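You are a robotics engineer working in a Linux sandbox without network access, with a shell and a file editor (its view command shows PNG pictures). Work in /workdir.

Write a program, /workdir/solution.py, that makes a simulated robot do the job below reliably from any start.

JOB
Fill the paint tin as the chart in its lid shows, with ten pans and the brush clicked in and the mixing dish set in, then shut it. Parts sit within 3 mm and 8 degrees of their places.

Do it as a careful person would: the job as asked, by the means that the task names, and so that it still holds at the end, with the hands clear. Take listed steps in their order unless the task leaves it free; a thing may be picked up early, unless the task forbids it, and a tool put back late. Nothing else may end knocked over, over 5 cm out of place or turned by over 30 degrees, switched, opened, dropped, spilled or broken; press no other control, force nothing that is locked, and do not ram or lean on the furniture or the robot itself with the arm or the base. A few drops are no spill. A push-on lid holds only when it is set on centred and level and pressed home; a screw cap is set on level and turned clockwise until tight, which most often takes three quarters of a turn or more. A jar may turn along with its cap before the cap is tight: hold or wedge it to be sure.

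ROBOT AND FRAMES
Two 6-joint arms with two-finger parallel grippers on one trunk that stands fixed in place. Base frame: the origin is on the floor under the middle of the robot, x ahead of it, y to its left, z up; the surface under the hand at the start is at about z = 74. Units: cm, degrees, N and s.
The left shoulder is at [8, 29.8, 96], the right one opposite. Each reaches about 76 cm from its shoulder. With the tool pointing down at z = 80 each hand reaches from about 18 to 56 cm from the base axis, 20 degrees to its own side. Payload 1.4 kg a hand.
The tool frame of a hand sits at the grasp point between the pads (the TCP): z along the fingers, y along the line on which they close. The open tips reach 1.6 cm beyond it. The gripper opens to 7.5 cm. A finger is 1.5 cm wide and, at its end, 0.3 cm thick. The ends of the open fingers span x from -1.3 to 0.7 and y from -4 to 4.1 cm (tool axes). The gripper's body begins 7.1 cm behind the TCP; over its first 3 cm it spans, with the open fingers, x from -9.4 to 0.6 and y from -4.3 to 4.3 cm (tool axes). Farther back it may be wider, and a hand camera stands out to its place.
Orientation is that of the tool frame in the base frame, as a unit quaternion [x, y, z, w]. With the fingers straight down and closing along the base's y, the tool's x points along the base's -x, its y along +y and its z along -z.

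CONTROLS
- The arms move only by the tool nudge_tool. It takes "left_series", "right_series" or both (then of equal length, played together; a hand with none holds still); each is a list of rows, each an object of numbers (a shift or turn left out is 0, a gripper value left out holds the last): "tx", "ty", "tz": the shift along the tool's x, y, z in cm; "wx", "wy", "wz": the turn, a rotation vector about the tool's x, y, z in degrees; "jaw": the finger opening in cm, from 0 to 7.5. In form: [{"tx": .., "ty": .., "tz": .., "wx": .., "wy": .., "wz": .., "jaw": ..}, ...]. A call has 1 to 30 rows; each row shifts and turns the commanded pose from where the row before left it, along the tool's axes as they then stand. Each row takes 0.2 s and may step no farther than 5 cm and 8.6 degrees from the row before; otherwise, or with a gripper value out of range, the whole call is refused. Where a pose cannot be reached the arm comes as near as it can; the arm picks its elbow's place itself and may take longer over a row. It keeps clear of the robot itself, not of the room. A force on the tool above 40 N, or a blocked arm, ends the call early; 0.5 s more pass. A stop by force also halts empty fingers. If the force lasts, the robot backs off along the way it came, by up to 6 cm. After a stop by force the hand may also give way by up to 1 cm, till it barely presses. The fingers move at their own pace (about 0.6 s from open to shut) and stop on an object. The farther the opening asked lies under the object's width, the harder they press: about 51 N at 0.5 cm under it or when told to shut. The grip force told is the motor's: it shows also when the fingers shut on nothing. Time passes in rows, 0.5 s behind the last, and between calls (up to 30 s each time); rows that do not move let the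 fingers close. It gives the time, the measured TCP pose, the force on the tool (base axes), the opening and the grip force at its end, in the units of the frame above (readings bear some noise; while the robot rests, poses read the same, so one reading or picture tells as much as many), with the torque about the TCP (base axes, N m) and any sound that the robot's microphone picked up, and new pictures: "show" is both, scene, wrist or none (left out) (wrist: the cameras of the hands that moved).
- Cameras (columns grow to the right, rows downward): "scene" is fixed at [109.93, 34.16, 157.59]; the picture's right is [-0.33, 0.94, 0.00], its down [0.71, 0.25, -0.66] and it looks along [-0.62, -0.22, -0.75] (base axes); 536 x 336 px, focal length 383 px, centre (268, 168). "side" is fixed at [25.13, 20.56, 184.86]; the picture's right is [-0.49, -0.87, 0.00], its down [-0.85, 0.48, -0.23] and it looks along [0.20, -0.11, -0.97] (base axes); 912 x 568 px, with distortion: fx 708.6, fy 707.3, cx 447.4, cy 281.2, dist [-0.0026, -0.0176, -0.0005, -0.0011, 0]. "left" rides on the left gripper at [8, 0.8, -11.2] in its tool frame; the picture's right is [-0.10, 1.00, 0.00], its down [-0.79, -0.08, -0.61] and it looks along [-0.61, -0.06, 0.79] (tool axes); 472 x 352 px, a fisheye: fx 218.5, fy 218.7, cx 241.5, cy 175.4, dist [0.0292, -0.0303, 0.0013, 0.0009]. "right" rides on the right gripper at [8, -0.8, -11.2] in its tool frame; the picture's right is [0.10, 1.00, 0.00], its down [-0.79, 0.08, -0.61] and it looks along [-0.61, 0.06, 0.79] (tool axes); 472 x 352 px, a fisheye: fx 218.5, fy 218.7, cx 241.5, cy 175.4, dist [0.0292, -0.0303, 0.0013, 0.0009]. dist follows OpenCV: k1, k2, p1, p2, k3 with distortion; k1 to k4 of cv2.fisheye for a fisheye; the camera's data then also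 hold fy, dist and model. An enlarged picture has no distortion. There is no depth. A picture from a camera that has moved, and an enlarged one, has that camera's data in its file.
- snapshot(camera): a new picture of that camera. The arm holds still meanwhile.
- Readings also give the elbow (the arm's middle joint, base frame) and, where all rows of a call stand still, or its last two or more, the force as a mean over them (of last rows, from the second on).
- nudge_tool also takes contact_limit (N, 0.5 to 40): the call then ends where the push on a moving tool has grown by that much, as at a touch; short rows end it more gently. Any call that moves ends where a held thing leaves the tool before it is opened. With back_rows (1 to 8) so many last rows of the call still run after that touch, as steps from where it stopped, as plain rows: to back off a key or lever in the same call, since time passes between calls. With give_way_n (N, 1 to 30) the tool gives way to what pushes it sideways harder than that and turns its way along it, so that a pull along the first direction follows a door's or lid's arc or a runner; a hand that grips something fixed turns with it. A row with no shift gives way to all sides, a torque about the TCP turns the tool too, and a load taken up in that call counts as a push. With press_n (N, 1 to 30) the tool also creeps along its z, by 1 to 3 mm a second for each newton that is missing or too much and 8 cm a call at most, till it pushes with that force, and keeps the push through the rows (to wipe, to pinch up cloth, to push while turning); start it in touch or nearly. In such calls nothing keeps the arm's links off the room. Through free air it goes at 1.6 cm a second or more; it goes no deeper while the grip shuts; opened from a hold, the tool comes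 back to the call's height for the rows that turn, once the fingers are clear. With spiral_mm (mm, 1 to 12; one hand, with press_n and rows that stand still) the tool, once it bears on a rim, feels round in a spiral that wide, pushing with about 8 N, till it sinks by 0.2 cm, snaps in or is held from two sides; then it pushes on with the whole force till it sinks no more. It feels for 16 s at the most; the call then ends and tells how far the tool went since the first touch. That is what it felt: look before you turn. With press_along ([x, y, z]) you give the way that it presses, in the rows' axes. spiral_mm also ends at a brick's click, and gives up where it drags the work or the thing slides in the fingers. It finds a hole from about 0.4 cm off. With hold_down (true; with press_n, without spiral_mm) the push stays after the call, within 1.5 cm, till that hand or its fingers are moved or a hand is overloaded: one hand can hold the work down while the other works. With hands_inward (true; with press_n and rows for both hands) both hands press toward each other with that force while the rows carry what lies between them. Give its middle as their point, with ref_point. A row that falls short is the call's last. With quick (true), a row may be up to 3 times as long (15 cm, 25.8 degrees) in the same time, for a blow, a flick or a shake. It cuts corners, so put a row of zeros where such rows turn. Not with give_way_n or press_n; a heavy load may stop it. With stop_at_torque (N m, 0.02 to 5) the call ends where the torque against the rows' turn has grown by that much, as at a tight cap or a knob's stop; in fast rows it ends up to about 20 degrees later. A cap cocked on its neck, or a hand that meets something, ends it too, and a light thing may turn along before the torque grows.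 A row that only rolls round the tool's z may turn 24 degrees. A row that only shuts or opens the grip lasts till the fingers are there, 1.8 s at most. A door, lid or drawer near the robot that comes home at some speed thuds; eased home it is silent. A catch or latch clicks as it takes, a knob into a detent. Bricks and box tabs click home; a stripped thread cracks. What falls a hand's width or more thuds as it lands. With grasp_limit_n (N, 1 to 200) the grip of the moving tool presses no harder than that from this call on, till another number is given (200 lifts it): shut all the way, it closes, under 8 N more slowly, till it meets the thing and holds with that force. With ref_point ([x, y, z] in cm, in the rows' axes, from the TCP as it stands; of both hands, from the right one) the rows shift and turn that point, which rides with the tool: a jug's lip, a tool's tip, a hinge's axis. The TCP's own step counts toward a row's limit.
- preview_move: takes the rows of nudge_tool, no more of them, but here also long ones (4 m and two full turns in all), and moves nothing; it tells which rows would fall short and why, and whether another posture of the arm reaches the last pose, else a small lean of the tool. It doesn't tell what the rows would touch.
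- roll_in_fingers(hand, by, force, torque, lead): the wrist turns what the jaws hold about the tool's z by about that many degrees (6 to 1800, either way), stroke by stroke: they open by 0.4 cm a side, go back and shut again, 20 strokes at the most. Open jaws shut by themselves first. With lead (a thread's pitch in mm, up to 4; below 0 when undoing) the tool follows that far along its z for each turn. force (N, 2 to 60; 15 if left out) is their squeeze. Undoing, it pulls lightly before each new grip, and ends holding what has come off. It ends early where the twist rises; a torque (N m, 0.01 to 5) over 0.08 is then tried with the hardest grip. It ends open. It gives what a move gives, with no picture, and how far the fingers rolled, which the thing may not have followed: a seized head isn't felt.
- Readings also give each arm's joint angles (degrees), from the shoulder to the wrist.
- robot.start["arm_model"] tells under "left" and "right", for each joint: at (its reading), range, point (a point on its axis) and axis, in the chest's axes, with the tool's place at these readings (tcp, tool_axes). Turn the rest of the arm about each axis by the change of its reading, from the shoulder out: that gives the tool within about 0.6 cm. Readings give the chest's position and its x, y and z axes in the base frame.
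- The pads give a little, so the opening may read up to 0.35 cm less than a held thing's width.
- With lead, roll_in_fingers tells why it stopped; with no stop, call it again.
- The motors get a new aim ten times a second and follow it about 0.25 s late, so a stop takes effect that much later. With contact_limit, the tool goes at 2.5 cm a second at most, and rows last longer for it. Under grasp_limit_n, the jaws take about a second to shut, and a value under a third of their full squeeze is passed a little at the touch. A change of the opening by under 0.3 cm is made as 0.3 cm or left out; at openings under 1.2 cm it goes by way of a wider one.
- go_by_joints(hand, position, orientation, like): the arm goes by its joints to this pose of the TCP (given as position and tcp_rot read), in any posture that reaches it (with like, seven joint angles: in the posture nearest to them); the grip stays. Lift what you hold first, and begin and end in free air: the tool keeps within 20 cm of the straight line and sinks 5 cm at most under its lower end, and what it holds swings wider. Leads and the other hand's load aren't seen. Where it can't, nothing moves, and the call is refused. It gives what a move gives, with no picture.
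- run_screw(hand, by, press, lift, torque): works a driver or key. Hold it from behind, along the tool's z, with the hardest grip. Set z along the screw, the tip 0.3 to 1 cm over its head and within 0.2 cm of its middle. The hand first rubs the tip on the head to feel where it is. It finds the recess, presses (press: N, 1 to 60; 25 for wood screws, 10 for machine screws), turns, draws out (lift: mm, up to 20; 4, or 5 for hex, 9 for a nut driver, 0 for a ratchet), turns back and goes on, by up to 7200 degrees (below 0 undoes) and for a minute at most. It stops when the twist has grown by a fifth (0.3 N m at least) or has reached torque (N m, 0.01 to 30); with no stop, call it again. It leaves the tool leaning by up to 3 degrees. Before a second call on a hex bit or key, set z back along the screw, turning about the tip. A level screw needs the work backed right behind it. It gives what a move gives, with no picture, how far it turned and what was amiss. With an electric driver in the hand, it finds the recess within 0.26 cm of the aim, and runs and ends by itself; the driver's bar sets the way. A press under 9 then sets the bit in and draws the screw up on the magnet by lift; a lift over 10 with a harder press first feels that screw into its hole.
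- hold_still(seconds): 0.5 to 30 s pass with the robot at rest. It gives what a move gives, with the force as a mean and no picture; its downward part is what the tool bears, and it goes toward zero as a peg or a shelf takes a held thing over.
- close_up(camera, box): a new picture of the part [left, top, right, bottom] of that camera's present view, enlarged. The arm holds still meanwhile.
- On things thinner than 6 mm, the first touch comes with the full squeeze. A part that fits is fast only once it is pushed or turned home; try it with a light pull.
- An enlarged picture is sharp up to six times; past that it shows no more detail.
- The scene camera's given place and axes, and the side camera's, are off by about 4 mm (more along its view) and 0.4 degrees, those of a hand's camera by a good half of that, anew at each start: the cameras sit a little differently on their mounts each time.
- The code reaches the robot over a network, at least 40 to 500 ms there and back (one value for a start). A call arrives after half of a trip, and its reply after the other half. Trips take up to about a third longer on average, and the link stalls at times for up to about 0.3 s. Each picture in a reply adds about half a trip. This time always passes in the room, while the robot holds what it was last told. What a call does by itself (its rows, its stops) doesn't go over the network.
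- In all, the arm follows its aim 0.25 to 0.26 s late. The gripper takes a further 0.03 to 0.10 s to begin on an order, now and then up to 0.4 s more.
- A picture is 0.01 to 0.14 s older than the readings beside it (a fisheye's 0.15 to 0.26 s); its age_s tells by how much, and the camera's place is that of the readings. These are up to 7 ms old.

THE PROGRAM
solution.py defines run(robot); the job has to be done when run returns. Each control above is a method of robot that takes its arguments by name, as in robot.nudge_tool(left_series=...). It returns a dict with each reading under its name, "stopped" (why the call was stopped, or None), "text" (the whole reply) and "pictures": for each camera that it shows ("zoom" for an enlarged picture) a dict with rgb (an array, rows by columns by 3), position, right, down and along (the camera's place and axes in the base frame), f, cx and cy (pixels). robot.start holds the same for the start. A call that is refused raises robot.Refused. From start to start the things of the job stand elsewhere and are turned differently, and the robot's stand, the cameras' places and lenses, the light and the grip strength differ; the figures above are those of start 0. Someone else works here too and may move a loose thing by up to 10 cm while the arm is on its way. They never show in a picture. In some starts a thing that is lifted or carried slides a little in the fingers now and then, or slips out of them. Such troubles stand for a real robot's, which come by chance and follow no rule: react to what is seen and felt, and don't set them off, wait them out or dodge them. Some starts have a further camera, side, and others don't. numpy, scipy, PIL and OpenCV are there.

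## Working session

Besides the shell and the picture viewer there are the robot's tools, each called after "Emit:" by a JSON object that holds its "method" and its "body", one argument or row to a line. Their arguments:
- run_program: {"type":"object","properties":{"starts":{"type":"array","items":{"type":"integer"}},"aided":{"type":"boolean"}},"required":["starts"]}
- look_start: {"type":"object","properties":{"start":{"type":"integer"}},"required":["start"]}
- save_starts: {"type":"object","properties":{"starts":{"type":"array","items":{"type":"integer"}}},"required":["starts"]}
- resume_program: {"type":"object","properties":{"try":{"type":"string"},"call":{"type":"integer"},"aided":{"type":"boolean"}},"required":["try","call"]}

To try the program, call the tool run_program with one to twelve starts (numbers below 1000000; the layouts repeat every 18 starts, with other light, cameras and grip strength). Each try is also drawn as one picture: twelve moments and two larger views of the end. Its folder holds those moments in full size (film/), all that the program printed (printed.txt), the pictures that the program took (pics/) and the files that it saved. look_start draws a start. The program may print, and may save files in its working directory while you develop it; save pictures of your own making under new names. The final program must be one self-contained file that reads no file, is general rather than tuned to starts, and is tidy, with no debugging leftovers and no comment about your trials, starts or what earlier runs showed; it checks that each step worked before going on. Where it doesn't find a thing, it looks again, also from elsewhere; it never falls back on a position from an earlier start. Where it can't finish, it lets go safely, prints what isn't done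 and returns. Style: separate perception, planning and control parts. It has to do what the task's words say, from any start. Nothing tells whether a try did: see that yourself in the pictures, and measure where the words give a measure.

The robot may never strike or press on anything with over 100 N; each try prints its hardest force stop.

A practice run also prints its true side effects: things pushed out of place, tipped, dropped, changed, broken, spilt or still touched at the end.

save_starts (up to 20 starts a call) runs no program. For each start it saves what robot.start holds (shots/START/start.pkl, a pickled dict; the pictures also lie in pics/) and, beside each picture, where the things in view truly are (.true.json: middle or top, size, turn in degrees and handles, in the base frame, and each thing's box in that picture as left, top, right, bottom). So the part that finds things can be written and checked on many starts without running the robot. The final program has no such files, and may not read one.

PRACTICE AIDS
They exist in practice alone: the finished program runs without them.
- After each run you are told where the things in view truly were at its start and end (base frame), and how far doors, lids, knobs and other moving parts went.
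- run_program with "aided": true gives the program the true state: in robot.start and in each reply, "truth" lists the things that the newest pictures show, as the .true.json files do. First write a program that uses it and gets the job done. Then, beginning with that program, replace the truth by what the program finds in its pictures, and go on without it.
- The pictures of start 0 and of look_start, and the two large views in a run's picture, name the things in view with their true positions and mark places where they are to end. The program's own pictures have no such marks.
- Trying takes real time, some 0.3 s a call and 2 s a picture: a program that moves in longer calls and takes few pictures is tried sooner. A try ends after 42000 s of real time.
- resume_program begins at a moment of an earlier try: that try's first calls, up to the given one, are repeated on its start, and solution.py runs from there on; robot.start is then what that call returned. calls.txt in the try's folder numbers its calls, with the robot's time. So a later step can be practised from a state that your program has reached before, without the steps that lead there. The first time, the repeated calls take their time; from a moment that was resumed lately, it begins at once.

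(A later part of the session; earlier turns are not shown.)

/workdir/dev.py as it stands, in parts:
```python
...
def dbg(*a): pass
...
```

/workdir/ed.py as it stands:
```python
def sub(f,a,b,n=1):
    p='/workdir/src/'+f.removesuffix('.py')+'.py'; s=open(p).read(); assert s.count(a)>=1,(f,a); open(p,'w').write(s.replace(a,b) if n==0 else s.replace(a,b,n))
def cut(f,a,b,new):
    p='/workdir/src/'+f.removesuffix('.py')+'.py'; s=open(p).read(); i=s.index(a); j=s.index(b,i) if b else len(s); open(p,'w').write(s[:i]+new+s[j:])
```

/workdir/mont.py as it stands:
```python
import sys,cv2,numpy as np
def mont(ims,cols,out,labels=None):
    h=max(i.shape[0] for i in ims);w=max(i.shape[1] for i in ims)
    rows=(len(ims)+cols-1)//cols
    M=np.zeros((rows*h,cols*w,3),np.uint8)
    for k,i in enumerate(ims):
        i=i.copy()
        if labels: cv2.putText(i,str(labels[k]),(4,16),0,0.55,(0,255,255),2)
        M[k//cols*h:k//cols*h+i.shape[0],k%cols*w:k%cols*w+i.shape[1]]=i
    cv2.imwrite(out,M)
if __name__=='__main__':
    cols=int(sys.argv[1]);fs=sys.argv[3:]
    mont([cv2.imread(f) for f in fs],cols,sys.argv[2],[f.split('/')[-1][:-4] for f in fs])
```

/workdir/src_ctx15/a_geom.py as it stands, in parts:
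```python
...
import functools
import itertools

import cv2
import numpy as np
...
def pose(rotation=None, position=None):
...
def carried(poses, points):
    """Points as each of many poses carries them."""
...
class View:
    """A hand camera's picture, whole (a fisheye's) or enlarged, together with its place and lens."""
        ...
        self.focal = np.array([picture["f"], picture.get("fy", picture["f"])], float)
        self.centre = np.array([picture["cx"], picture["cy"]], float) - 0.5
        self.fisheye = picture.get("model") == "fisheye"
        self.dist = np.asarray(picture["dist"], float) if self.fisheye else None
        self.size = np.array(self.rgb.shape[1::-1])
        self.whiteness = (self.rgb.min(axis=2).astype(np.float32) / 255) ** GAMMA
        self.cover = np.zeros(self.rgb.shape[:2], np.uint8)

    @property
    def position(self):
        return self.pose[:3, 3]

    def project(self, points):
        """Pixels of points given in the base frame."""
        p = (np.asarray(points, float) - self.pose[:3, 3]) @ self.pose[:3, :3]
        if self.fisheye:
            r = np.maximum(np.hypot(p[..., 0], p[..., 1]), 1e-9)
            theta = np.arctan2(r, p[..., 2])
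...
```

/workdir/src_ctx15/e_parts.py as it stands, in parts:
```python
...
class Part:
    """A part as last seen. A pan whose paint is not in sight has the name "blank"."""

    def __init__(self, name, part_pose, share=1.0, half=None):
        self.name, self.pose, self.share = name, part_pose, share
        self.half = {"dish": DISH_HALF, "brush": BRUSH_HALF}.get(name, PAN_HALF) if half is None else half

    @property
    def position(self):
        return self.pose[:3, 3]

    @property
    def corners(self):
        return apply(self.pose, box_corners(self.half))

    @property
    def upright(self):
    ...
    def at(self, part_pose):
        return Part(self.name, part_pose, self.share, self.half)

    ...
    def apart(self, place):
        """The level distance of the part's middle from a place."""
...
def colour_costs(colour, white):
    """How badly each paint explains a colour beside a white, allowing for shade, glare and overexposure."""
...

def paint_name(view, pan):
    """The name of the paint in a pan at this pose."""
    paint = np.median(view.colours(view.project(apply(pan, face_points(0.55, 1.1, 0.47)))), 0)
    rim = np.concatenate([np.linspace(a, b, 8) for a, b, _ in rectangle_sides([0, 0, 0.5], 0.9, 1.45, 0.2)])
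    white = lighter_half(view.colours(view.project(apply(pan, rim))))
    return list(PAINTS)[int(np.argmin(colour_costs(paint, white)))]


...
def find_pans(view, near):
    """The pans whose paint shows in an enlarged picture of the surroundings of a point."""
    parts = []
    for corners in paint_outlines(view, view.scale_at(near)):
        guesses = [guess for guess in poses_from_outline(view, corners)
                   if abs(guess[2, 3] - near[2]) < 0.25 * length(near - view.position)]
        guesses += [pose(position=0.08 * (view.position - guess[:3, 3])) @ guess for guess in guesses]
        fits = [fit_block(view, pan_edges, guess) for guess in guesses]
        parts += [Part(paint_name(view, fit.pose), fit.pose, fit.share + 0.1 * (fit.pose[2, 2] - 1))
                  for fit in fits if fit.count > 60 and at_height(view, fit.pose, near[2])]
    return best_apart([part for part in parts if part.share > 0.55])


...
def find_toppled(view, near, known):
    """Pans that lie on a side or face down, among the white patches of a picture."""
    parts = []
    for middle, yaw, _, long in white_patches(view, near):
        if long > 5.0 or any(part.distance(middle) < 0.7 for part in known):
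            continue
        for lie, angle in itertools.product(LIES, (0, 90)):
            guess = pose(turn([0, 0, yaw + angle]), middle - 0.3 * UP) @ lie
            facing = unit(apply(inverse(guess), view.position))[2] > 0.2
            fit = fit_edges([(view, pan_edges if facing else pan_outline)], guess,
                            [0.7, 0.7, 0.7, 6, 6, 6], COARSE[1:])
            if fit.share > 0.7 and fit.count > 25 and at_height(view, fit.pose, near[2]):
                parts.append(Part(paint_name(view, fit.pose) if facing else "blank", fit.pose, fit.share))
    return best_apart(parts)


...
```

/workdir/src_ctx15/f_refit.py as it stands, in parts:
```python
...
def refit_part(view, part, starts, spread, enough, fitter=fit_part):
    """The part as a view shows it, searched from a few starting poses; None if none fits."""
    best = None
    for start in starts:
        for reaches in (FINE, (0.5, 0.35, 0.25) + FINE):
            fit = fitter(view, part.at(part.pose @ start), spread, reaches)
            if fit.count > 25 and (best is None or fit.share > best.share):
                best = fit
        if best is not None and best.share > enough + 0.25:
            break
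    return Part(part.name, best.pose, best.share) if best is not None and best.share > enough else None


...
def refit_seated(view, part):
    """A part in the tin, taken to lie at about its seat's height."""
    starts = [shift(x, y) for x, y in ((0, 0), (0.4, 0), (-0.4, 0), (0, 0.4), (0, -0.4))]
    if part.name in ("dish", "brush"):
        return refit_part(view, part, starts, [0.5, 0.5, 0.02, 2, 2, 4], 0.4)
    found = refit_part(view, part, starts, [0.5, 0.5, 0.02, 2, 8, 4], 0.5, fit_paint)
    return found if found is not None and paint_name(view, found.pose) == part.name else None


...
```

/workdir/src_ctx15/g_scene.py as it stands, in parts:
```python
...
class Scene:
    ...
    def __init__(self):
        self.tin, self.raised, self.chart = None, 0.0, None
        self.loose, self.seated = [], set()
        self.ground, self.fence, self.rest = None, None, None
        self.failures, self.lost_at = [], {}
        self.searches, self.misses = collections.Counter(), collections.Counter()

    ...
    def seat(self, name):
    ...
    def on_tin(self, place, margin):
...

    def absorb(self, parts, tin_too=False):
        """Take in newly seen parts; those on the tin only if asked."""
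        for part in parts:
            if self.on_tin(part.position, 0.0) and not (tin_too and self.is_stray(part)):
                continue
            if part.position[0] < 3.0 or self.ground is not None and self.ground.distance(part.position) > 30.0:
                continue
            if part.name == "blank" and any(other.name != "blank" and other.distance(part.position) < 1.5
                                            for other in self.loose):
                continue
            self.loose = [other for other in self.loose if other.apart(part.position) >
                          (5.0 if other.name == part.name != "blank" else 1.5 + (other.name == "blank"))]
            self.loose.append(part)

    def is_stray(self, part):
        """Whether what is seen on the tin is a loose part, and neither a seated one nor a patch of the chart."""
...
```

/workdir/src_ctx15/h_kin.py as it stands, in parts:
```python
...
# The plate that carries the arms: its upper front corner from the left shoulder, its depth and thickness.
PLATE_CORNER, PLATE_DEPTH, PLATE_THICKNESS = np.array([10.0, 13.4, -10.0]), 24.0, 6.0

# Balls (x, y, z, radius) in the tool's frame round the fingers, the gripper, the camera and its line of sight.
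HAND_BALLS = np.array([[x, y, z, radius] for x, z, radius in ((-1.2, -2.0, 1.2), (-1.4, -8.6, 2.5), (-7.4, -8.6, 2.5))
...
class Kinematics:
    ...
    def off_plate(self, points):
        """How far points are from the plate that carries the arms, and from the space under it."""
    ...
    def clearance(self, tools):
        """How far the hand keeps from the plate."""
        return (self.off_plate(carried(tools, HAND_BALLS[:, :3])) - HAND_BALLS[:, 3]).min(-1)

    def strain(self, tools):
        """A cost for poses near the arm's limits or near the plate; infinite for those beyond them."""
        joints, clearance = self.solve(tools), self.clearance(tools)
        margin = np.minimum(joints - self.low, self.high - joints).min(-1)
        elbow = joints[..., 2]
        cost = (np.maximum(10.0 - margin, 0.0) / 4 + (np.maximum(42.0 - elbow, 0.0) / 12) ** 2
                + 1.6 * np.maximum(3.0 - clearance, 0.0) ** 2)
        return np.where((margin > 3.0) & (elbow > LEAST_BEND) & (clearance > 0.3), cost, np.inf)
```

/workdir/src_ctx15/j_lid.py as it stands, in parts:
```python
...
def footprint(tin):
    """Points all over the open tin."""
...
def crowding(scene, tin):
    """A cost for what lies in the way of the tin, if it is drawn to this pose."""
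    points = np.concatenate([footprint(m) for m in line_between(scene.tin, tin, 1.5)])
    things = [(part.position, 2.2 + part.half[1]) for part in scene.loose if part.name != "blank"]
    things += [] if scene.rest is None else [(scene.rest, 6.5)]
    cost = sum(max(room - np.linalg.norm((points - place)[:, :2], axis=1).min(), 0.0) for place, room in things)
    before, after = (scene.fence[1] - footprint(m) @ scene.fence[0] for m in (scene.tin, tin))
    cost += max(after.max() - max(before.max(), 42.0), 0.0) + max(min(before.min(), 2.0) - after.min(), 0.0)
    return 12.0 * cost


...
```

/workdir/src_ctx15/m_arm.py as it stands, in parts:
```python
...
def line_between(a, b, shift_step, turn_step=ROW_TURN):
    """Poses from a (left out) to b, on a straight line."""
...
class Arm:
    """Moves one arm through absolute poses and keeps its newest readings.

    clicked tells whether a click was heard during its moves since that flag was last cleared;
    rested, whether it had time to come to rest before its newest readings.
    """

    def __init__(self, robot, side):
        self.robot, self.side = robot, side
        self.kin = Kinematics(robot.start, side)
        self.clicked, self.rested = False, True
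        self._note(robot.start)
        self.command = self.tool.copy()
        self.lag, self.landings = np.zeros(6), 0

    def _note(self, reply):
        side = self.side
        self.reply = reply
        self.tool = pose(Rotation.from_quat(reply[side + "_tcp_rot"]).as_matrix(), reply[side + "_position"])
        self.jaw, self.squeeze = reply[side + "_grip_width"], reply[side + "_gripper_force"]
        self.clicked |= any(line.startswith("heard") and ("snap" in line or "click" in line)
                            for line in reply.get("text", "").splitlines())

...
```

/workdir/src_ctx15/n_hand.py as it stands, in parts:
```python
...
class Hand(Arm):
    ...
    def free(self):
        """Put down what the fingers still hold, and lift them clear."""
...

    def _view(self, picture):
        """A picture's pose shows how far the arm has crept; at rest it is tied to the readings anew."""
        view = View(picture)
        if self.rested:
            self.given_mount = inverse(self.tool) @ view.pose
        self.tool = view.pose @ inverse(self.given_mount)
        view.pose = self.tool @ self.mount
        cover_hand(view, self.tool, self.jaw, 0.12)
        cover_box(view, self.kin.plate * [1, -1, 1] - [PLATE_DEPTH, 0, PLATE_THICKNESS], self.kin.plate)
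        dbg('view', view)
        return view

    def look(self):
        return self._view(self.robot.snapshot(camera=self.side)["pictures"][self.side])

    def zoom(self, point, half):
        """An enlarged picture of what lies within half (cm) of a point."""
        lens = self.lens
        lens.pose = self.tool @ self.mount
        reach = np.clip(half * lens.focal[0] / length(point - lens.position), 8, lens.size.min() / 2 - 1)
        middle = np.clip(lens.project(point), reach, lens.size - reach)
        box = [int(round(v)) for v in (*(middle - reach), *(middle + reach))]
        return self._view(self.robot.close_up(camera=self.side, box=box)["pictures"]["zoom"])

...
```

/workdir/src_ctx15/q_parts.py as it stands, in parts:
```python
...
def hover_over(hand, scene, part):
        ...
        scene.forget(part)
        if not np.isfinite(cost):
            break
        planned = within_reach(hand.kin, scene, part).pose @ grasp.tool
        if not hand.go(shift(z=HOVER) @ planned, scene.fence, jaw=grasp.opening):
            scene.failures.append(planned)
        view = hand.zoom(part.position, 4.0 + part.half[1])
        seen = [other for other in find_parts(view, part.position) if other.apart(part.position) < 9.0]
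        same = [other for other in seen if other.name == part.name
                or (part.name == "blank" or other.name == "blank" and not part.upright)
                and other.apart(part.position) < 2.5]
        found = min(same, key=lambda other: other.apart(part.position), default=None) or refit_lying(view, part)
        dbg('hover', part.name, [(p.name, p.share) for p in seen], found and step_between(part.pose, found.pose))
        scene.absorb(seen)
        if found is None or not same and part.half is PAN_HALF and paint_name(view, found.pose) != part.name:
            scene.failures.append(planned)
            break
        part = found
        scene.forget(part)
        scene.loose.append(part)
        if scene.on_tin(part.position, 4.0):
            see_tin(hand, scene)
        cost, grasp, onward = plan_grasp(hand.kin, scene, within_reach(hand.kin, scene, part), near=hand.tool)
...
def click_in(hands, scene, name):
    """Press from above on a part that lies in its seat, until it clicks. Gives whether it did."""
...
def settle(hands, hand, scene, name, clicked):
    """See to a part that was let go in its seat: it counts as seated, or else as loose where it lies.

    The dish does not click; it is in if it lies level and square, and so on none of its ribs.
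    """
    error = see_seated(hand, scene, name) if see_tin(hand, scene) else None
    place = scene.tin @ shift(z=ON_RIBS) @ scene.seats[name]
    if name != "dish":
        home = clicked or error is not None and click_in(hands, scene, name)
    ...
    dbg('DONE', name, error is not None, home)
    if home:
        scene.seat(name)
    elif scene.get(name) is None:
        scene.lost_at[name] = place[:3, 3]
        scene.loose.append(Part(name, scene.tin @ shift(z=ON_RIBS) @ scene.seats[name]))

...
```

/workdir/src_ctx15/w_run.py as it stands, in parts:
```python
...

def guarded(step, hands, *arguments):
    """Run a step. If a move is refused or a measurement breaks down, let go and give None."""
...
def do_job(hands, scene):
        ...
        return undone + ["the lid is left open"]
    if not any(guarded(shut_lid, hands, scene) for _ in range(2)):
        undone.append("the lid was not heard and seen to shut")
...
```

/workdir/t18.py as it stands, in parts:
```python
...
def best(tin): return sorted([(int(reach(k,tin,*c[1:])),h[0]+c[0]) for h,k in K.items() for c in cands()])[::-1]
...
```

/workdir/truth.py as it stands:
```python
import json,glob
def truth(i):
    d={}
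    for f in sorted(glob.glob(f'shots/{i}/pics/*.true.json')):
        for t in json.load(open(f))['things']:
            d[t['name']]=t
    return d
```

```bash
cd /workdir && cat > e4.py <<'EOF'
from ed import *
# 1. pops
sub('a_geom','import itertools\n','import itertools\nimport re\n')
sub('m_arm','''    clicked tells whether a click was heard during its moves since that flag was last cleared;
    rested, whether it had time to come to rest before its newest readings.
''','''    clicked tells whether something has clicked in, and not popped out again, since that flag was last cleared;
    latches counts all the clicks heard in its calls, less the pops;
    rested tells whether it had time to come to rest before its newest readings.
''')
sub('m_arm','self.clicked, self.rested = False, True','self.clicked, self.latches, self.rested = False, 0, True')
cut('m_arm','        self.clicked |= any(','    @property\n    def joints','''        self._listen(reply)

    def _listen(self, reply):
        heard = " ".join(re.findall(r"^heard.*", reply.get("text", ""), re.MULTILINE))
        for sound in re.findall(r"snap|click|pop", heard):
            self.clicked = sound != "pop"
            self.latches += 1 if self.clicked else -1

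''')
sub('n_hand','''    def _view(self, picture):
        """A picture's pose shows how far the arm has crept; at rest it is tied to the readings anew."""
        view = View(picture)
''','''    def _view(self, reply, camera):
        """A picture's pose shows how far the arm has crept; at rest it is tied to the readings anew."""
        self._listen(reply)
        view = View(reply["pictures"][camera])
''')
sub('n_hand','self._view(self.robot.snapshot(camera=self.side)["pictures"][self.side])','self._view(self.robot.snapshot(camera=self.side), self.side)')
sub('n_hand','self._view(self.robot.close_up(camera=self.side, box=box)["pictures"]["zoom"])','self._view(self.robot.close_up(camera=self.side, box=box), "zoom")')
sub('g_scene','self.loose, self.seated = [], set()','self.loose, self.seated, self.clicked = [], set(), set()')
sub('q_parts','''    if home:
        scene.seat(name)
    elif''','''    if home:
        scene.seat(name)
        scene.clicked.add(name)
    elif''')
sub('w_run','''def guarded(''','''def check_clicks(hands, scene):
    """While clicks are missing, press on the parts in turn, the doubtful ones first. False if some still are."""
    names = [name for name in scene.seats if name != "dish"]
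    for name in sorted(names, key=lambda name: name in scene.clicked):
        dbg('CLICKS', [hand.latches for hand in hands])
        if sum(hand.latches for hand in hands) >= len(names):
            break
        click_in(hands, scene, name)
    return sum(hand.latches for hand in hands) >= len(names)


def guarded(''')
sub('w_run','''    if not any(guarded(shut_lid''','''    if not guarded(check_clicks, hands, scene):
        undone.append("not every part was heard to click in")
    if not any(guarded(shut_lid''')

# 2. doubtful paints
sub('e_parts','''    """A part as last seen. A pan whose paint is not in sight has the name "blank"."""

    def __init__(self, name, part_pose, share=1.0, half=None):
        self.name, self.pose, self.share = name, part_pose, share
''','''    """A part as last seen.

    A pan whose paint is not in sight has the name "blank"; one whose paint is in doubt has an alias.
    """

    def __init__(self, name, part_pose, share=1.0, half=None, alias=None):
        self.name, self.pose, self.share, self.alias = name, part_pose, share, alias
''')
sub('e_parts','return Part(self.name, part_pose, self.share, self.half)','return Part(self.name, part_pose, self.share, self.half, self.alias)')
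sub('e_parts','''def paint_name(view, pan):
    """The name of the paint in a pan at this pose."""''','''def paint_names(view, pan):
    """The names that the paint in a pan at this pose may have, the likeliest first."""''')
sub('e_parts','''    return list(PAINTS)[int(np.argmin(colour_costs(paint, white)))]
''','''    costs = colour_costs(paint, white)
    return [list(PAINTS)[i] for i in np.argsort(costs) if costs[i] < costs.min() + 2.5]


def named_pan(view, pan, share):
    name, alias = (paint_names(view, pan) + [None])[:2]
    return Part(name, pan, share, alias=alias)
''')
sub('e_parts','Part(paint_name(view, fit.pose), fit.pose, fit.share + 0.1 * (fit.pose[2, 2] - 1))','named_pan(view, fit.pose, fit.share + 0.1 * (fit.pose[2, 2] - 1))')
sub('e_parts','parts.append(Part(paint_name(view, fit.pose) if facing else "blank", fit.pose, fit.share))','parts.append(named_pan(view, fit.pose, fit.share) if facing else Part("blank", fit.pose, fit.share))')
sub('f_refit','paint_name(view, found.pose) == part.name else None','part.name in paint_names(view, found.pose) else None')
sub('f_refit','    return Part(part.name, best.pose, best.share) if best','    return Part(part.name, best.pose, best.share, alias=part.alias) if best')
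sub('g_scene','''    def absorb(self, parts, tin_too=False):
        """Take in newly seen parts; those on the tin only if asked."""
        for part in parts:
            if self.on_tin(part.position, 0.0) and not (tin_too and self.is_stray(part)):
                continue
''','''    def is_elsewhere(self, name, place):
        """Whether the pan of this name is plainly known to be somewhere else."""
        return name in self.seated or any(part.name == name and part.alias is None and part.apart(place) > 5.0
                                          for part in self.loose)

    def absorb(self, parts, tin_too=False):
        """Take in newly seen parts; those on the tin only if asked. A doubtful pan gets the name that is free."""
        for part in sorted(parts, key=lambda part: part.alias is not None):
            if self.on_tin(part.position, 0.0) and not (tin_too and self.is_stray(part)):
                continue
            if (part.alias and self.is_elsewhere(part.name, part.position)
                    and not self.is_elsewhere(part.alias, part.position)):
                dbg('ALIAS', part.name, part.alias, part.position)
                part.name, part.alias = part.alias, part.name
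''')
sub('q_parts','''        same = [other for other in seen''','''        scene.absorb(seen)
        same = [other for other in seen''')
sub('q_parts','''        scene.absorb(seen)
        if found is None or not same and part.half is PAN_HALF and paint_name(view, found.pose) != part.name:''','''        if found is None or not same and part.half is PAN_HALF and paint_names(view, found.pose) != [part.name]:''')

# 3. crowding
cut('j_lid','    points = np.concatenate([footprint(m)','    before, after','''    def gap(tins, place):
        return min(np.linalg.norm((footprint(m) - place)[:, :2], axis=1).min() for m in tins)

    things = [(part.position, 2.2 + part.half[1]) for part in scene.loose
              if part.name != "blank" and not scene.on_tin(part.position, 0.0)]
    things += [] if scene.rest is None else [(scene.rest, 6.5)]
    way = line_between(scene.tin, tin, 1.5)
    cost = sum(max(min(room, gap([scene.tin], place)) - gap(way, place), 0.0) for place, room in things)
''')

# 4. own shoulder
sub('h_kin','''PLATE_CORNER, PLATE_DEPTH, PLATE_THICKNESS = np.array([10.0, 13.4, -10.0]), 24.0, 6.0
''','''PLATE_CORNER, PLATE_DEPTH, PLATE_THICKNESS = np.array([10.0, 13.4, -10.0]), 24.0, 6.0
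SHOULDER_RADIUS = 5.5
''')
sub('h_kin','''        """How far the hand keeps from the plate."""
        return (self.off_plate(carried(tools, HAND_BALLS[:, :3])) - HAND_BALLS[:, 3]).min(-1)''','''        """How far the hand keeps from the plate and from the arm's own shoulder."""
        points = carried(tools, HAND_BALLS[:, :3])
        off_shoulder = np.linalg.norm((points - self.shoulder)[..., :2], axis=-1) - SHOULDER_RADIUS
        return (np.minimum(self.off_plate(points), off_shoulder) - HAND_BALLS[:, 3]).min(-1)''')
sub('h_kin',"near the arm's limits or near the plate;","near the arm's limits or near the robot's body;")
EOF
python3 e4.py && python3 lint.py; cat dev.py | head -40; cat t21.py
```

```text
unused local label_edges eye
unused local paint_edges extra
unused local pan_outline extra
unused local pan_edges extra
unused local near_paint_edges extra
unused local far_rim_edges extra
unused local dish_edges extra
unused local ferrule_ends extra
unused local hair_edges extra
unused local dish_sights eye
long 121 return Part(part.name, best.pose, best.share, alias=part.alias) if best is not None and best.share >
2809 lines
import sys,pickle,json,glob
for f in sorted(glob.glob('/workdir/src/[a-w]_*.py')): exec(compile(open(f).read(),f,'exec'))
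from mont import mont
from truth import truth
np.set_printoptions(precision=3,suppress=True,linewidth=200)
def loadpic(f):
    d=json.load(open(f[:-4]+'.json')); d['rgb']=cv2.imread(f)[:,:,::-1].copy(); return d
def save(name,rgb): cv2.imwrite('/workdir/v/'+name+'.png',np.ascontiguousarray(rgb[:,:,::-1]))
def meas(r,h): return pose(Rotation.from_quat(r[h+'_tcp_rot']).as_matrix(),r[h+'_position'])
def draw(v,edges,S=2,im=None,col=(255,0,0),rad=16):
    if im is None: im=cv2.resize(v.rgb,None,fx=S,fy=S,interpolation=cv2.INTER_CUBIC)
    px=v.project(edges.points); ok=v.shows(px)&~v.covered(px)&(edges.rows[:,9]>0)
    for p in (px[ok]+.5)*S-.5: cv2.circle(im,tuple((p*16).astype(int)),rad,col,-1,cv2.LINE_AA,4)
    return im
def drawfit(v,model,f,**k): return draw(v,model(apply(inverse(f.pose),v.position),f.extra).placed(f.pose),**k)
def plot(series,w=500,h=300,title=''):
    im=np.full((h,w,3),255,np.uint8)
    X=np.concatenate([s[0] for s in series]);Y=np.concatenate([s[1] for s in series])
    x0,x1,y0,y1=X.min(),X.max()+1e-9,Y.min(),Y.max()+1e-9
    f=lambda x,y:np.column_stack([50+(np.asarray(x)-x0)/(x1-x0)*(w-60),h-25-(np.asarray(y)-y0)/(y1-y0)*(h-45)]).astype(int)
    for t in np.linspace(0,1,5):
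        p=f([x0+t*(x1-x0)],[y0+t*(y1-y0)])[0]
        cv2.line(im,(p[0],20),(p[0],h-25),(220,220,220));cv2.line(im,(50,p[1]),(w-10,p[1]),(220,220,220))
        cv2.putText(im,f'{x0+t*(x1-x0):.2f}',(p[0]-20,h-8),0,.4,(0,0,0));cv2.putText(im,f'{y0+t*(y1-y0):.2f}',(2,p[1]+4),0,.4,(0,0,0))
    for s,c in zip(series,[(200,0,0),(0,0,200),(0,150,0),(0,150,200),(150,0,150),(100,100,0)]*3):
        P=f(s[0],s[1]); cv2.polylines(im,[P],False,c,1,cv2.LINE_AA)
        for p in P: cv2.circle(im,tuple(p),2,c,-1)
    cv2.putText(im,title,(55,14),0,.5,(0,0,0))
    return im
MOUNT=np.array([[-0.097, -0.7872, -0.609, 7.9408], [0.9953, -0.0768, -0.0592, 0.7652], [-0.0002, -0.6118, 0.791, -11.153], [0.0, 0.0, 0.0, 1.0]])
_u,_,_vt=np.linalg.svd(MOUNT[:3,:3]);MOUNT[:3,:3]=_u@_vt
def tint(v,im):
    m=cv2.resize(v.cover,im.shape[1::-1],interpolation=cv2.INTER_NEAREST)>0
    im=im.copy(); im[m]=(im[m]*.6+np.array([0,100,0])).astype(np.uint8); return im
def unkeep(l):
    rgb=cv2.imdecode(l['png'],1)
    v=View(dict(rgb=rgb,right=[1,0,0],down=[0,1,0],along=[0,0,1],position=[0,0,0],f=1,cx=0,cy=0)); v.__dict__.update(l['view']); v.cover=cv2.imdecode(l['cover'],0); return v
def runlog(n): return pickle.load(open(glob.glob(f'/workdir/runs/{n:03d}_*')[0]+'/log.pkl','rb'))
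def survey_logs():
    for d in sorted(glob.glob('/workdir/runs/01[12]_*')):
from dev import *
import time
st=pickle.load(open('shots/3/start.pkl','rb'))
K={h:Kinematics(st,h) for h in('left','right')}
for s in range(18):
    sc=true_scene(truth(s)); out=f'{s:2d} fence {heading(sc.fence[0]):.0f} {sc.fence[1]:.1f} |'; t0=time.time(); nd=0
    for n in sc.seats:
        p=sc.get(n); (c,g,d),h=min(((plan_grasp(k,sc,p),h) for h,k in K.items()),key=lambda r:r[0][0])
        if d and c<4: nd+=1; continue
        out+=f' {n}:{h[0]}{"D" if d else "S"}{c:.0f}/t{g.tilt}l{g.lean:.0f}'
        if not d and np.isfinite(c):
            P=plan_set_downs(K[h],K.values(),sc,n,[g.tool])
            if P: q=p.at(P[0][0]); r=min((plan_grasp(k,sc,q) for k in K.values()),key=lambda r:r[0]); out+=f'>{r[0]:.0f}{"" if r[2] else "!!"}'
            else: out+='>none'
    print(out,nd,round(time.time()-t0))
```

```bash
cd /workdir && cat > e5.py <<'EOF'
from ed import *
cut('j_lid','    def gap(tins, place):','    before, after','''    def gap(points, place):
        return np.linalg.norm((points - place)[:, :2], axis=1).min()

    things = [(part.position, 2.2 + part.half[1]) for part in scene.loose
              if part.name != "blank" and not scene.on_tin(part.position, 0.0)]
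    things += [] if scene.rest is None else [(scene.rest, 6.5)]
    now, swept = footprint(scene.tin), np.concatenate([footprint(m) for m in line_between(scene.tin, tin, 1.5)])
    cost = sum(max(min(room, gap(now, place)) - gap(swept, place), 0.0) for place, room in things)
''')
sub('j_lid','(scene.fence[1] - footprint(m) @ scene.fence[0] for m in (scene.tin, tin))','(scene.fence[1] - points @ scene.fence[0] for points in (now, footprint(tin)))')
sub('f_refit','''    return Part(part.name, best.pose, best.share, alias=part.alias) if best is not None and best.share > enough else None''','''    if best is None or best.share <= enough:
        return None
    return Part(part.name, best.pose, best.share, alias=part.alias)''')
EOF
python3 e5.py && python3 lint.py | tail -2; (python3 t67.py > t67.out 2>&1 &); python3 t21.py; sleep 5; cat t67.out
```

```text
unused local dish_sights eye
2811 lines
 0 fence -5 70.3 | orange:rS8/t32l0>0 brown:lS11/t43l8>0 dish:lS10/t38l8>0 brush:lD4/t-3l16 8 3
 1 fence 45 68.9 | red:lS11/t-26l8>0 teal:lS8/t32l0>0 10 2
 2 fence -5 70.3 | green:lS9/t43l0>0 11 2
 3 fence -1 65.4 | red:lS8/t25l0>0 orange:rD5/t38l0 brown:rS8/t32l0>0 teal:rS8/t25l0>0 brush:lD6/t-18l16 7 3
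 4 fence -3 69.5 | orange:rS7/t4l0>2 brown:rS8/t25l0>0 teal:rS9/t43l0>0 dish:lS9/t-3l-8>0 8 3
 5 fence -1 64.9 | teal:rS8/t32l0>0 11 2
 6 fence 2 67.9 | orange:rS9/t38l0>0 11 2
 7 fence 4 73.1 | red:lS9/t43l0>0 purple:lS8/t25l0>0 10 2
 8 fence 3 78.3 | orange:rS12/t48l0>1 brown:rS8/t32l0>2 dish:lS11/t43l0>0 brush:lD9/t18l-24 8 3
 9 fence 3 71.1 | blue:lD5/t38l0 teal:rS7/t18l0>3 brown:rS8/t25l0>1 9 2
10 fence -2 64.6 | brush:lD5/t-10l16 11 2
11 fence 2 71.9 | yellow:lS9/t43l0>0 orange:rS10/t38l8>0 black:lS9/t38l0>0 9 2
12 fence 5 69.0 | orange:rS8/t25l0>0 brown:rS9/t43l0>1 10 2
13 fence 1 71.7 | orange:rS8/t32l0>1 teal:lS10/t43l-8>0 dish:lS10/t38l0>0 9 2
14 fence -0 68.5 | orange:rS9/t38l0>1 brown:rS9/t32l0>1 teal:rS8/t32l0>1 blue:rS7/t4l0>1 dish:lS9/t32l8>0 7 3
15 fence 5 70.1 | orange:rS7/t18l0>1 brown:lS10/t43l8>0 teal:rS9/t43l0>1 9 3
16 fence -6 62.5 | orange:rS8/t25l0>0 11 2
17 fence 2 71.7 | orange:rS7/t4l0>1 brown:rS10/t43l0>1 teal:rS8/t32l0>1 brush:lD4/t-3l16 8 2
 0 cost 3.5 arm 1 pivot 0 end 100.0 0
 1 cost 23.2 arm 0 pivot 0 end 90.0 drag [  0.4  -2.5   0.    0.    0.  -28. ] -> cost 2.8 arm 0 pivot 0 end 100.0 1
 2 cost 8.6 arm 0 pivot 20 end 100.0 0
 3 cost 3.5 arm 1 pivot 0 end 100.0 0
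 4 cost 6.3 arm 0 pivot 0 end 90.0 0
 5 cost 24.3 arm 1 pivot 30 end 90.0 drag [ -2.8   0.7   0.    0.    0.  -28. ] -> cost 1.4 arm 0 pivot 0 end 100.0 1
 6 cost 7.7 arm 0 pivot 20 end 100.0 0
 7 cost 55.6 arm 0 pivot 50 end 90.0 drag [ -2.5  -3.8   0.    0.    0.  -28. ] -> cost 7.3 arm 1 pivot 0 end 90.0 1
 8 cost 44.0 arm 0 pivot 40 end 90.0 drag [ -5.2  -1.9   0.    0.    0.  -56. ] -> cost 2.0 arm 1 pivot 0 end 100.0 1
 9 cost inf arm 0 pivot 30 end 90.0 drag [ -4.9   2.6   0.    0.    0.  -56. ] -> cost 1.9 arm 1 pivot 0 end 100.0 1
10 cost 47.9 arm 0 pivot 60 end 100.0 drag [ -2.8  -3.8   0.    0.    0.  -28. ] -> cost 6.0 arm 1 pivot 0 end 90.0 1
11 cost 23.8 arm 0 pivot 30 end 90.0 drag [ 7.3  1.1  0.   0.   0.  28. ] -> cost 3.3 arm 1 pivot 0 end 90.0 1
12 cost 43.1 arm 0 pivot 60 end 100.0 drag [  1.4  -4.1   0.    0.    0.  -28. ] -> cost 7.8 arm 1 pivot 0 end 90.0 1
13 cost 38.1 arm 0 pivot 40 end 90.0 drag [ 4.7 -1.9  0.   0.   0.  56. ] -> cost 3.8 arm 0 pivot 0 end 90.0 1
14 cost 23.9 arm 0 pivot 30 end 90.0 drag [ 2.8  0.7  0.   0.   0.  28. ] -> cost 4.5 arm 0 pivot 0 end 90.0 1
15 cost inf arm 0 pivot 30 end 90.0 drag [ -2.8  -3.8   0.    0.    0.  -28. ] -> cost 4.0 arm 1 pivot 0 end 90.0 1
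16 cost inf arm 0 pivot 30 end 90.0 drag [ -2.8  -3.8   0.    0.    0.  -28. ] -> cost 4.1 arm 1 pivot 0 end 90.0 1
17 cost inf arm 0 pivot 30 end 90.0 drag [ -2.8  -3.8   0.    0.    0.  -28. ] -> cost 2.6 arm 1 pivot 0 end 100.0 1
```

```bash
cd /workdir && python3 build.py src/x2.py
```

```text
(no output)
```

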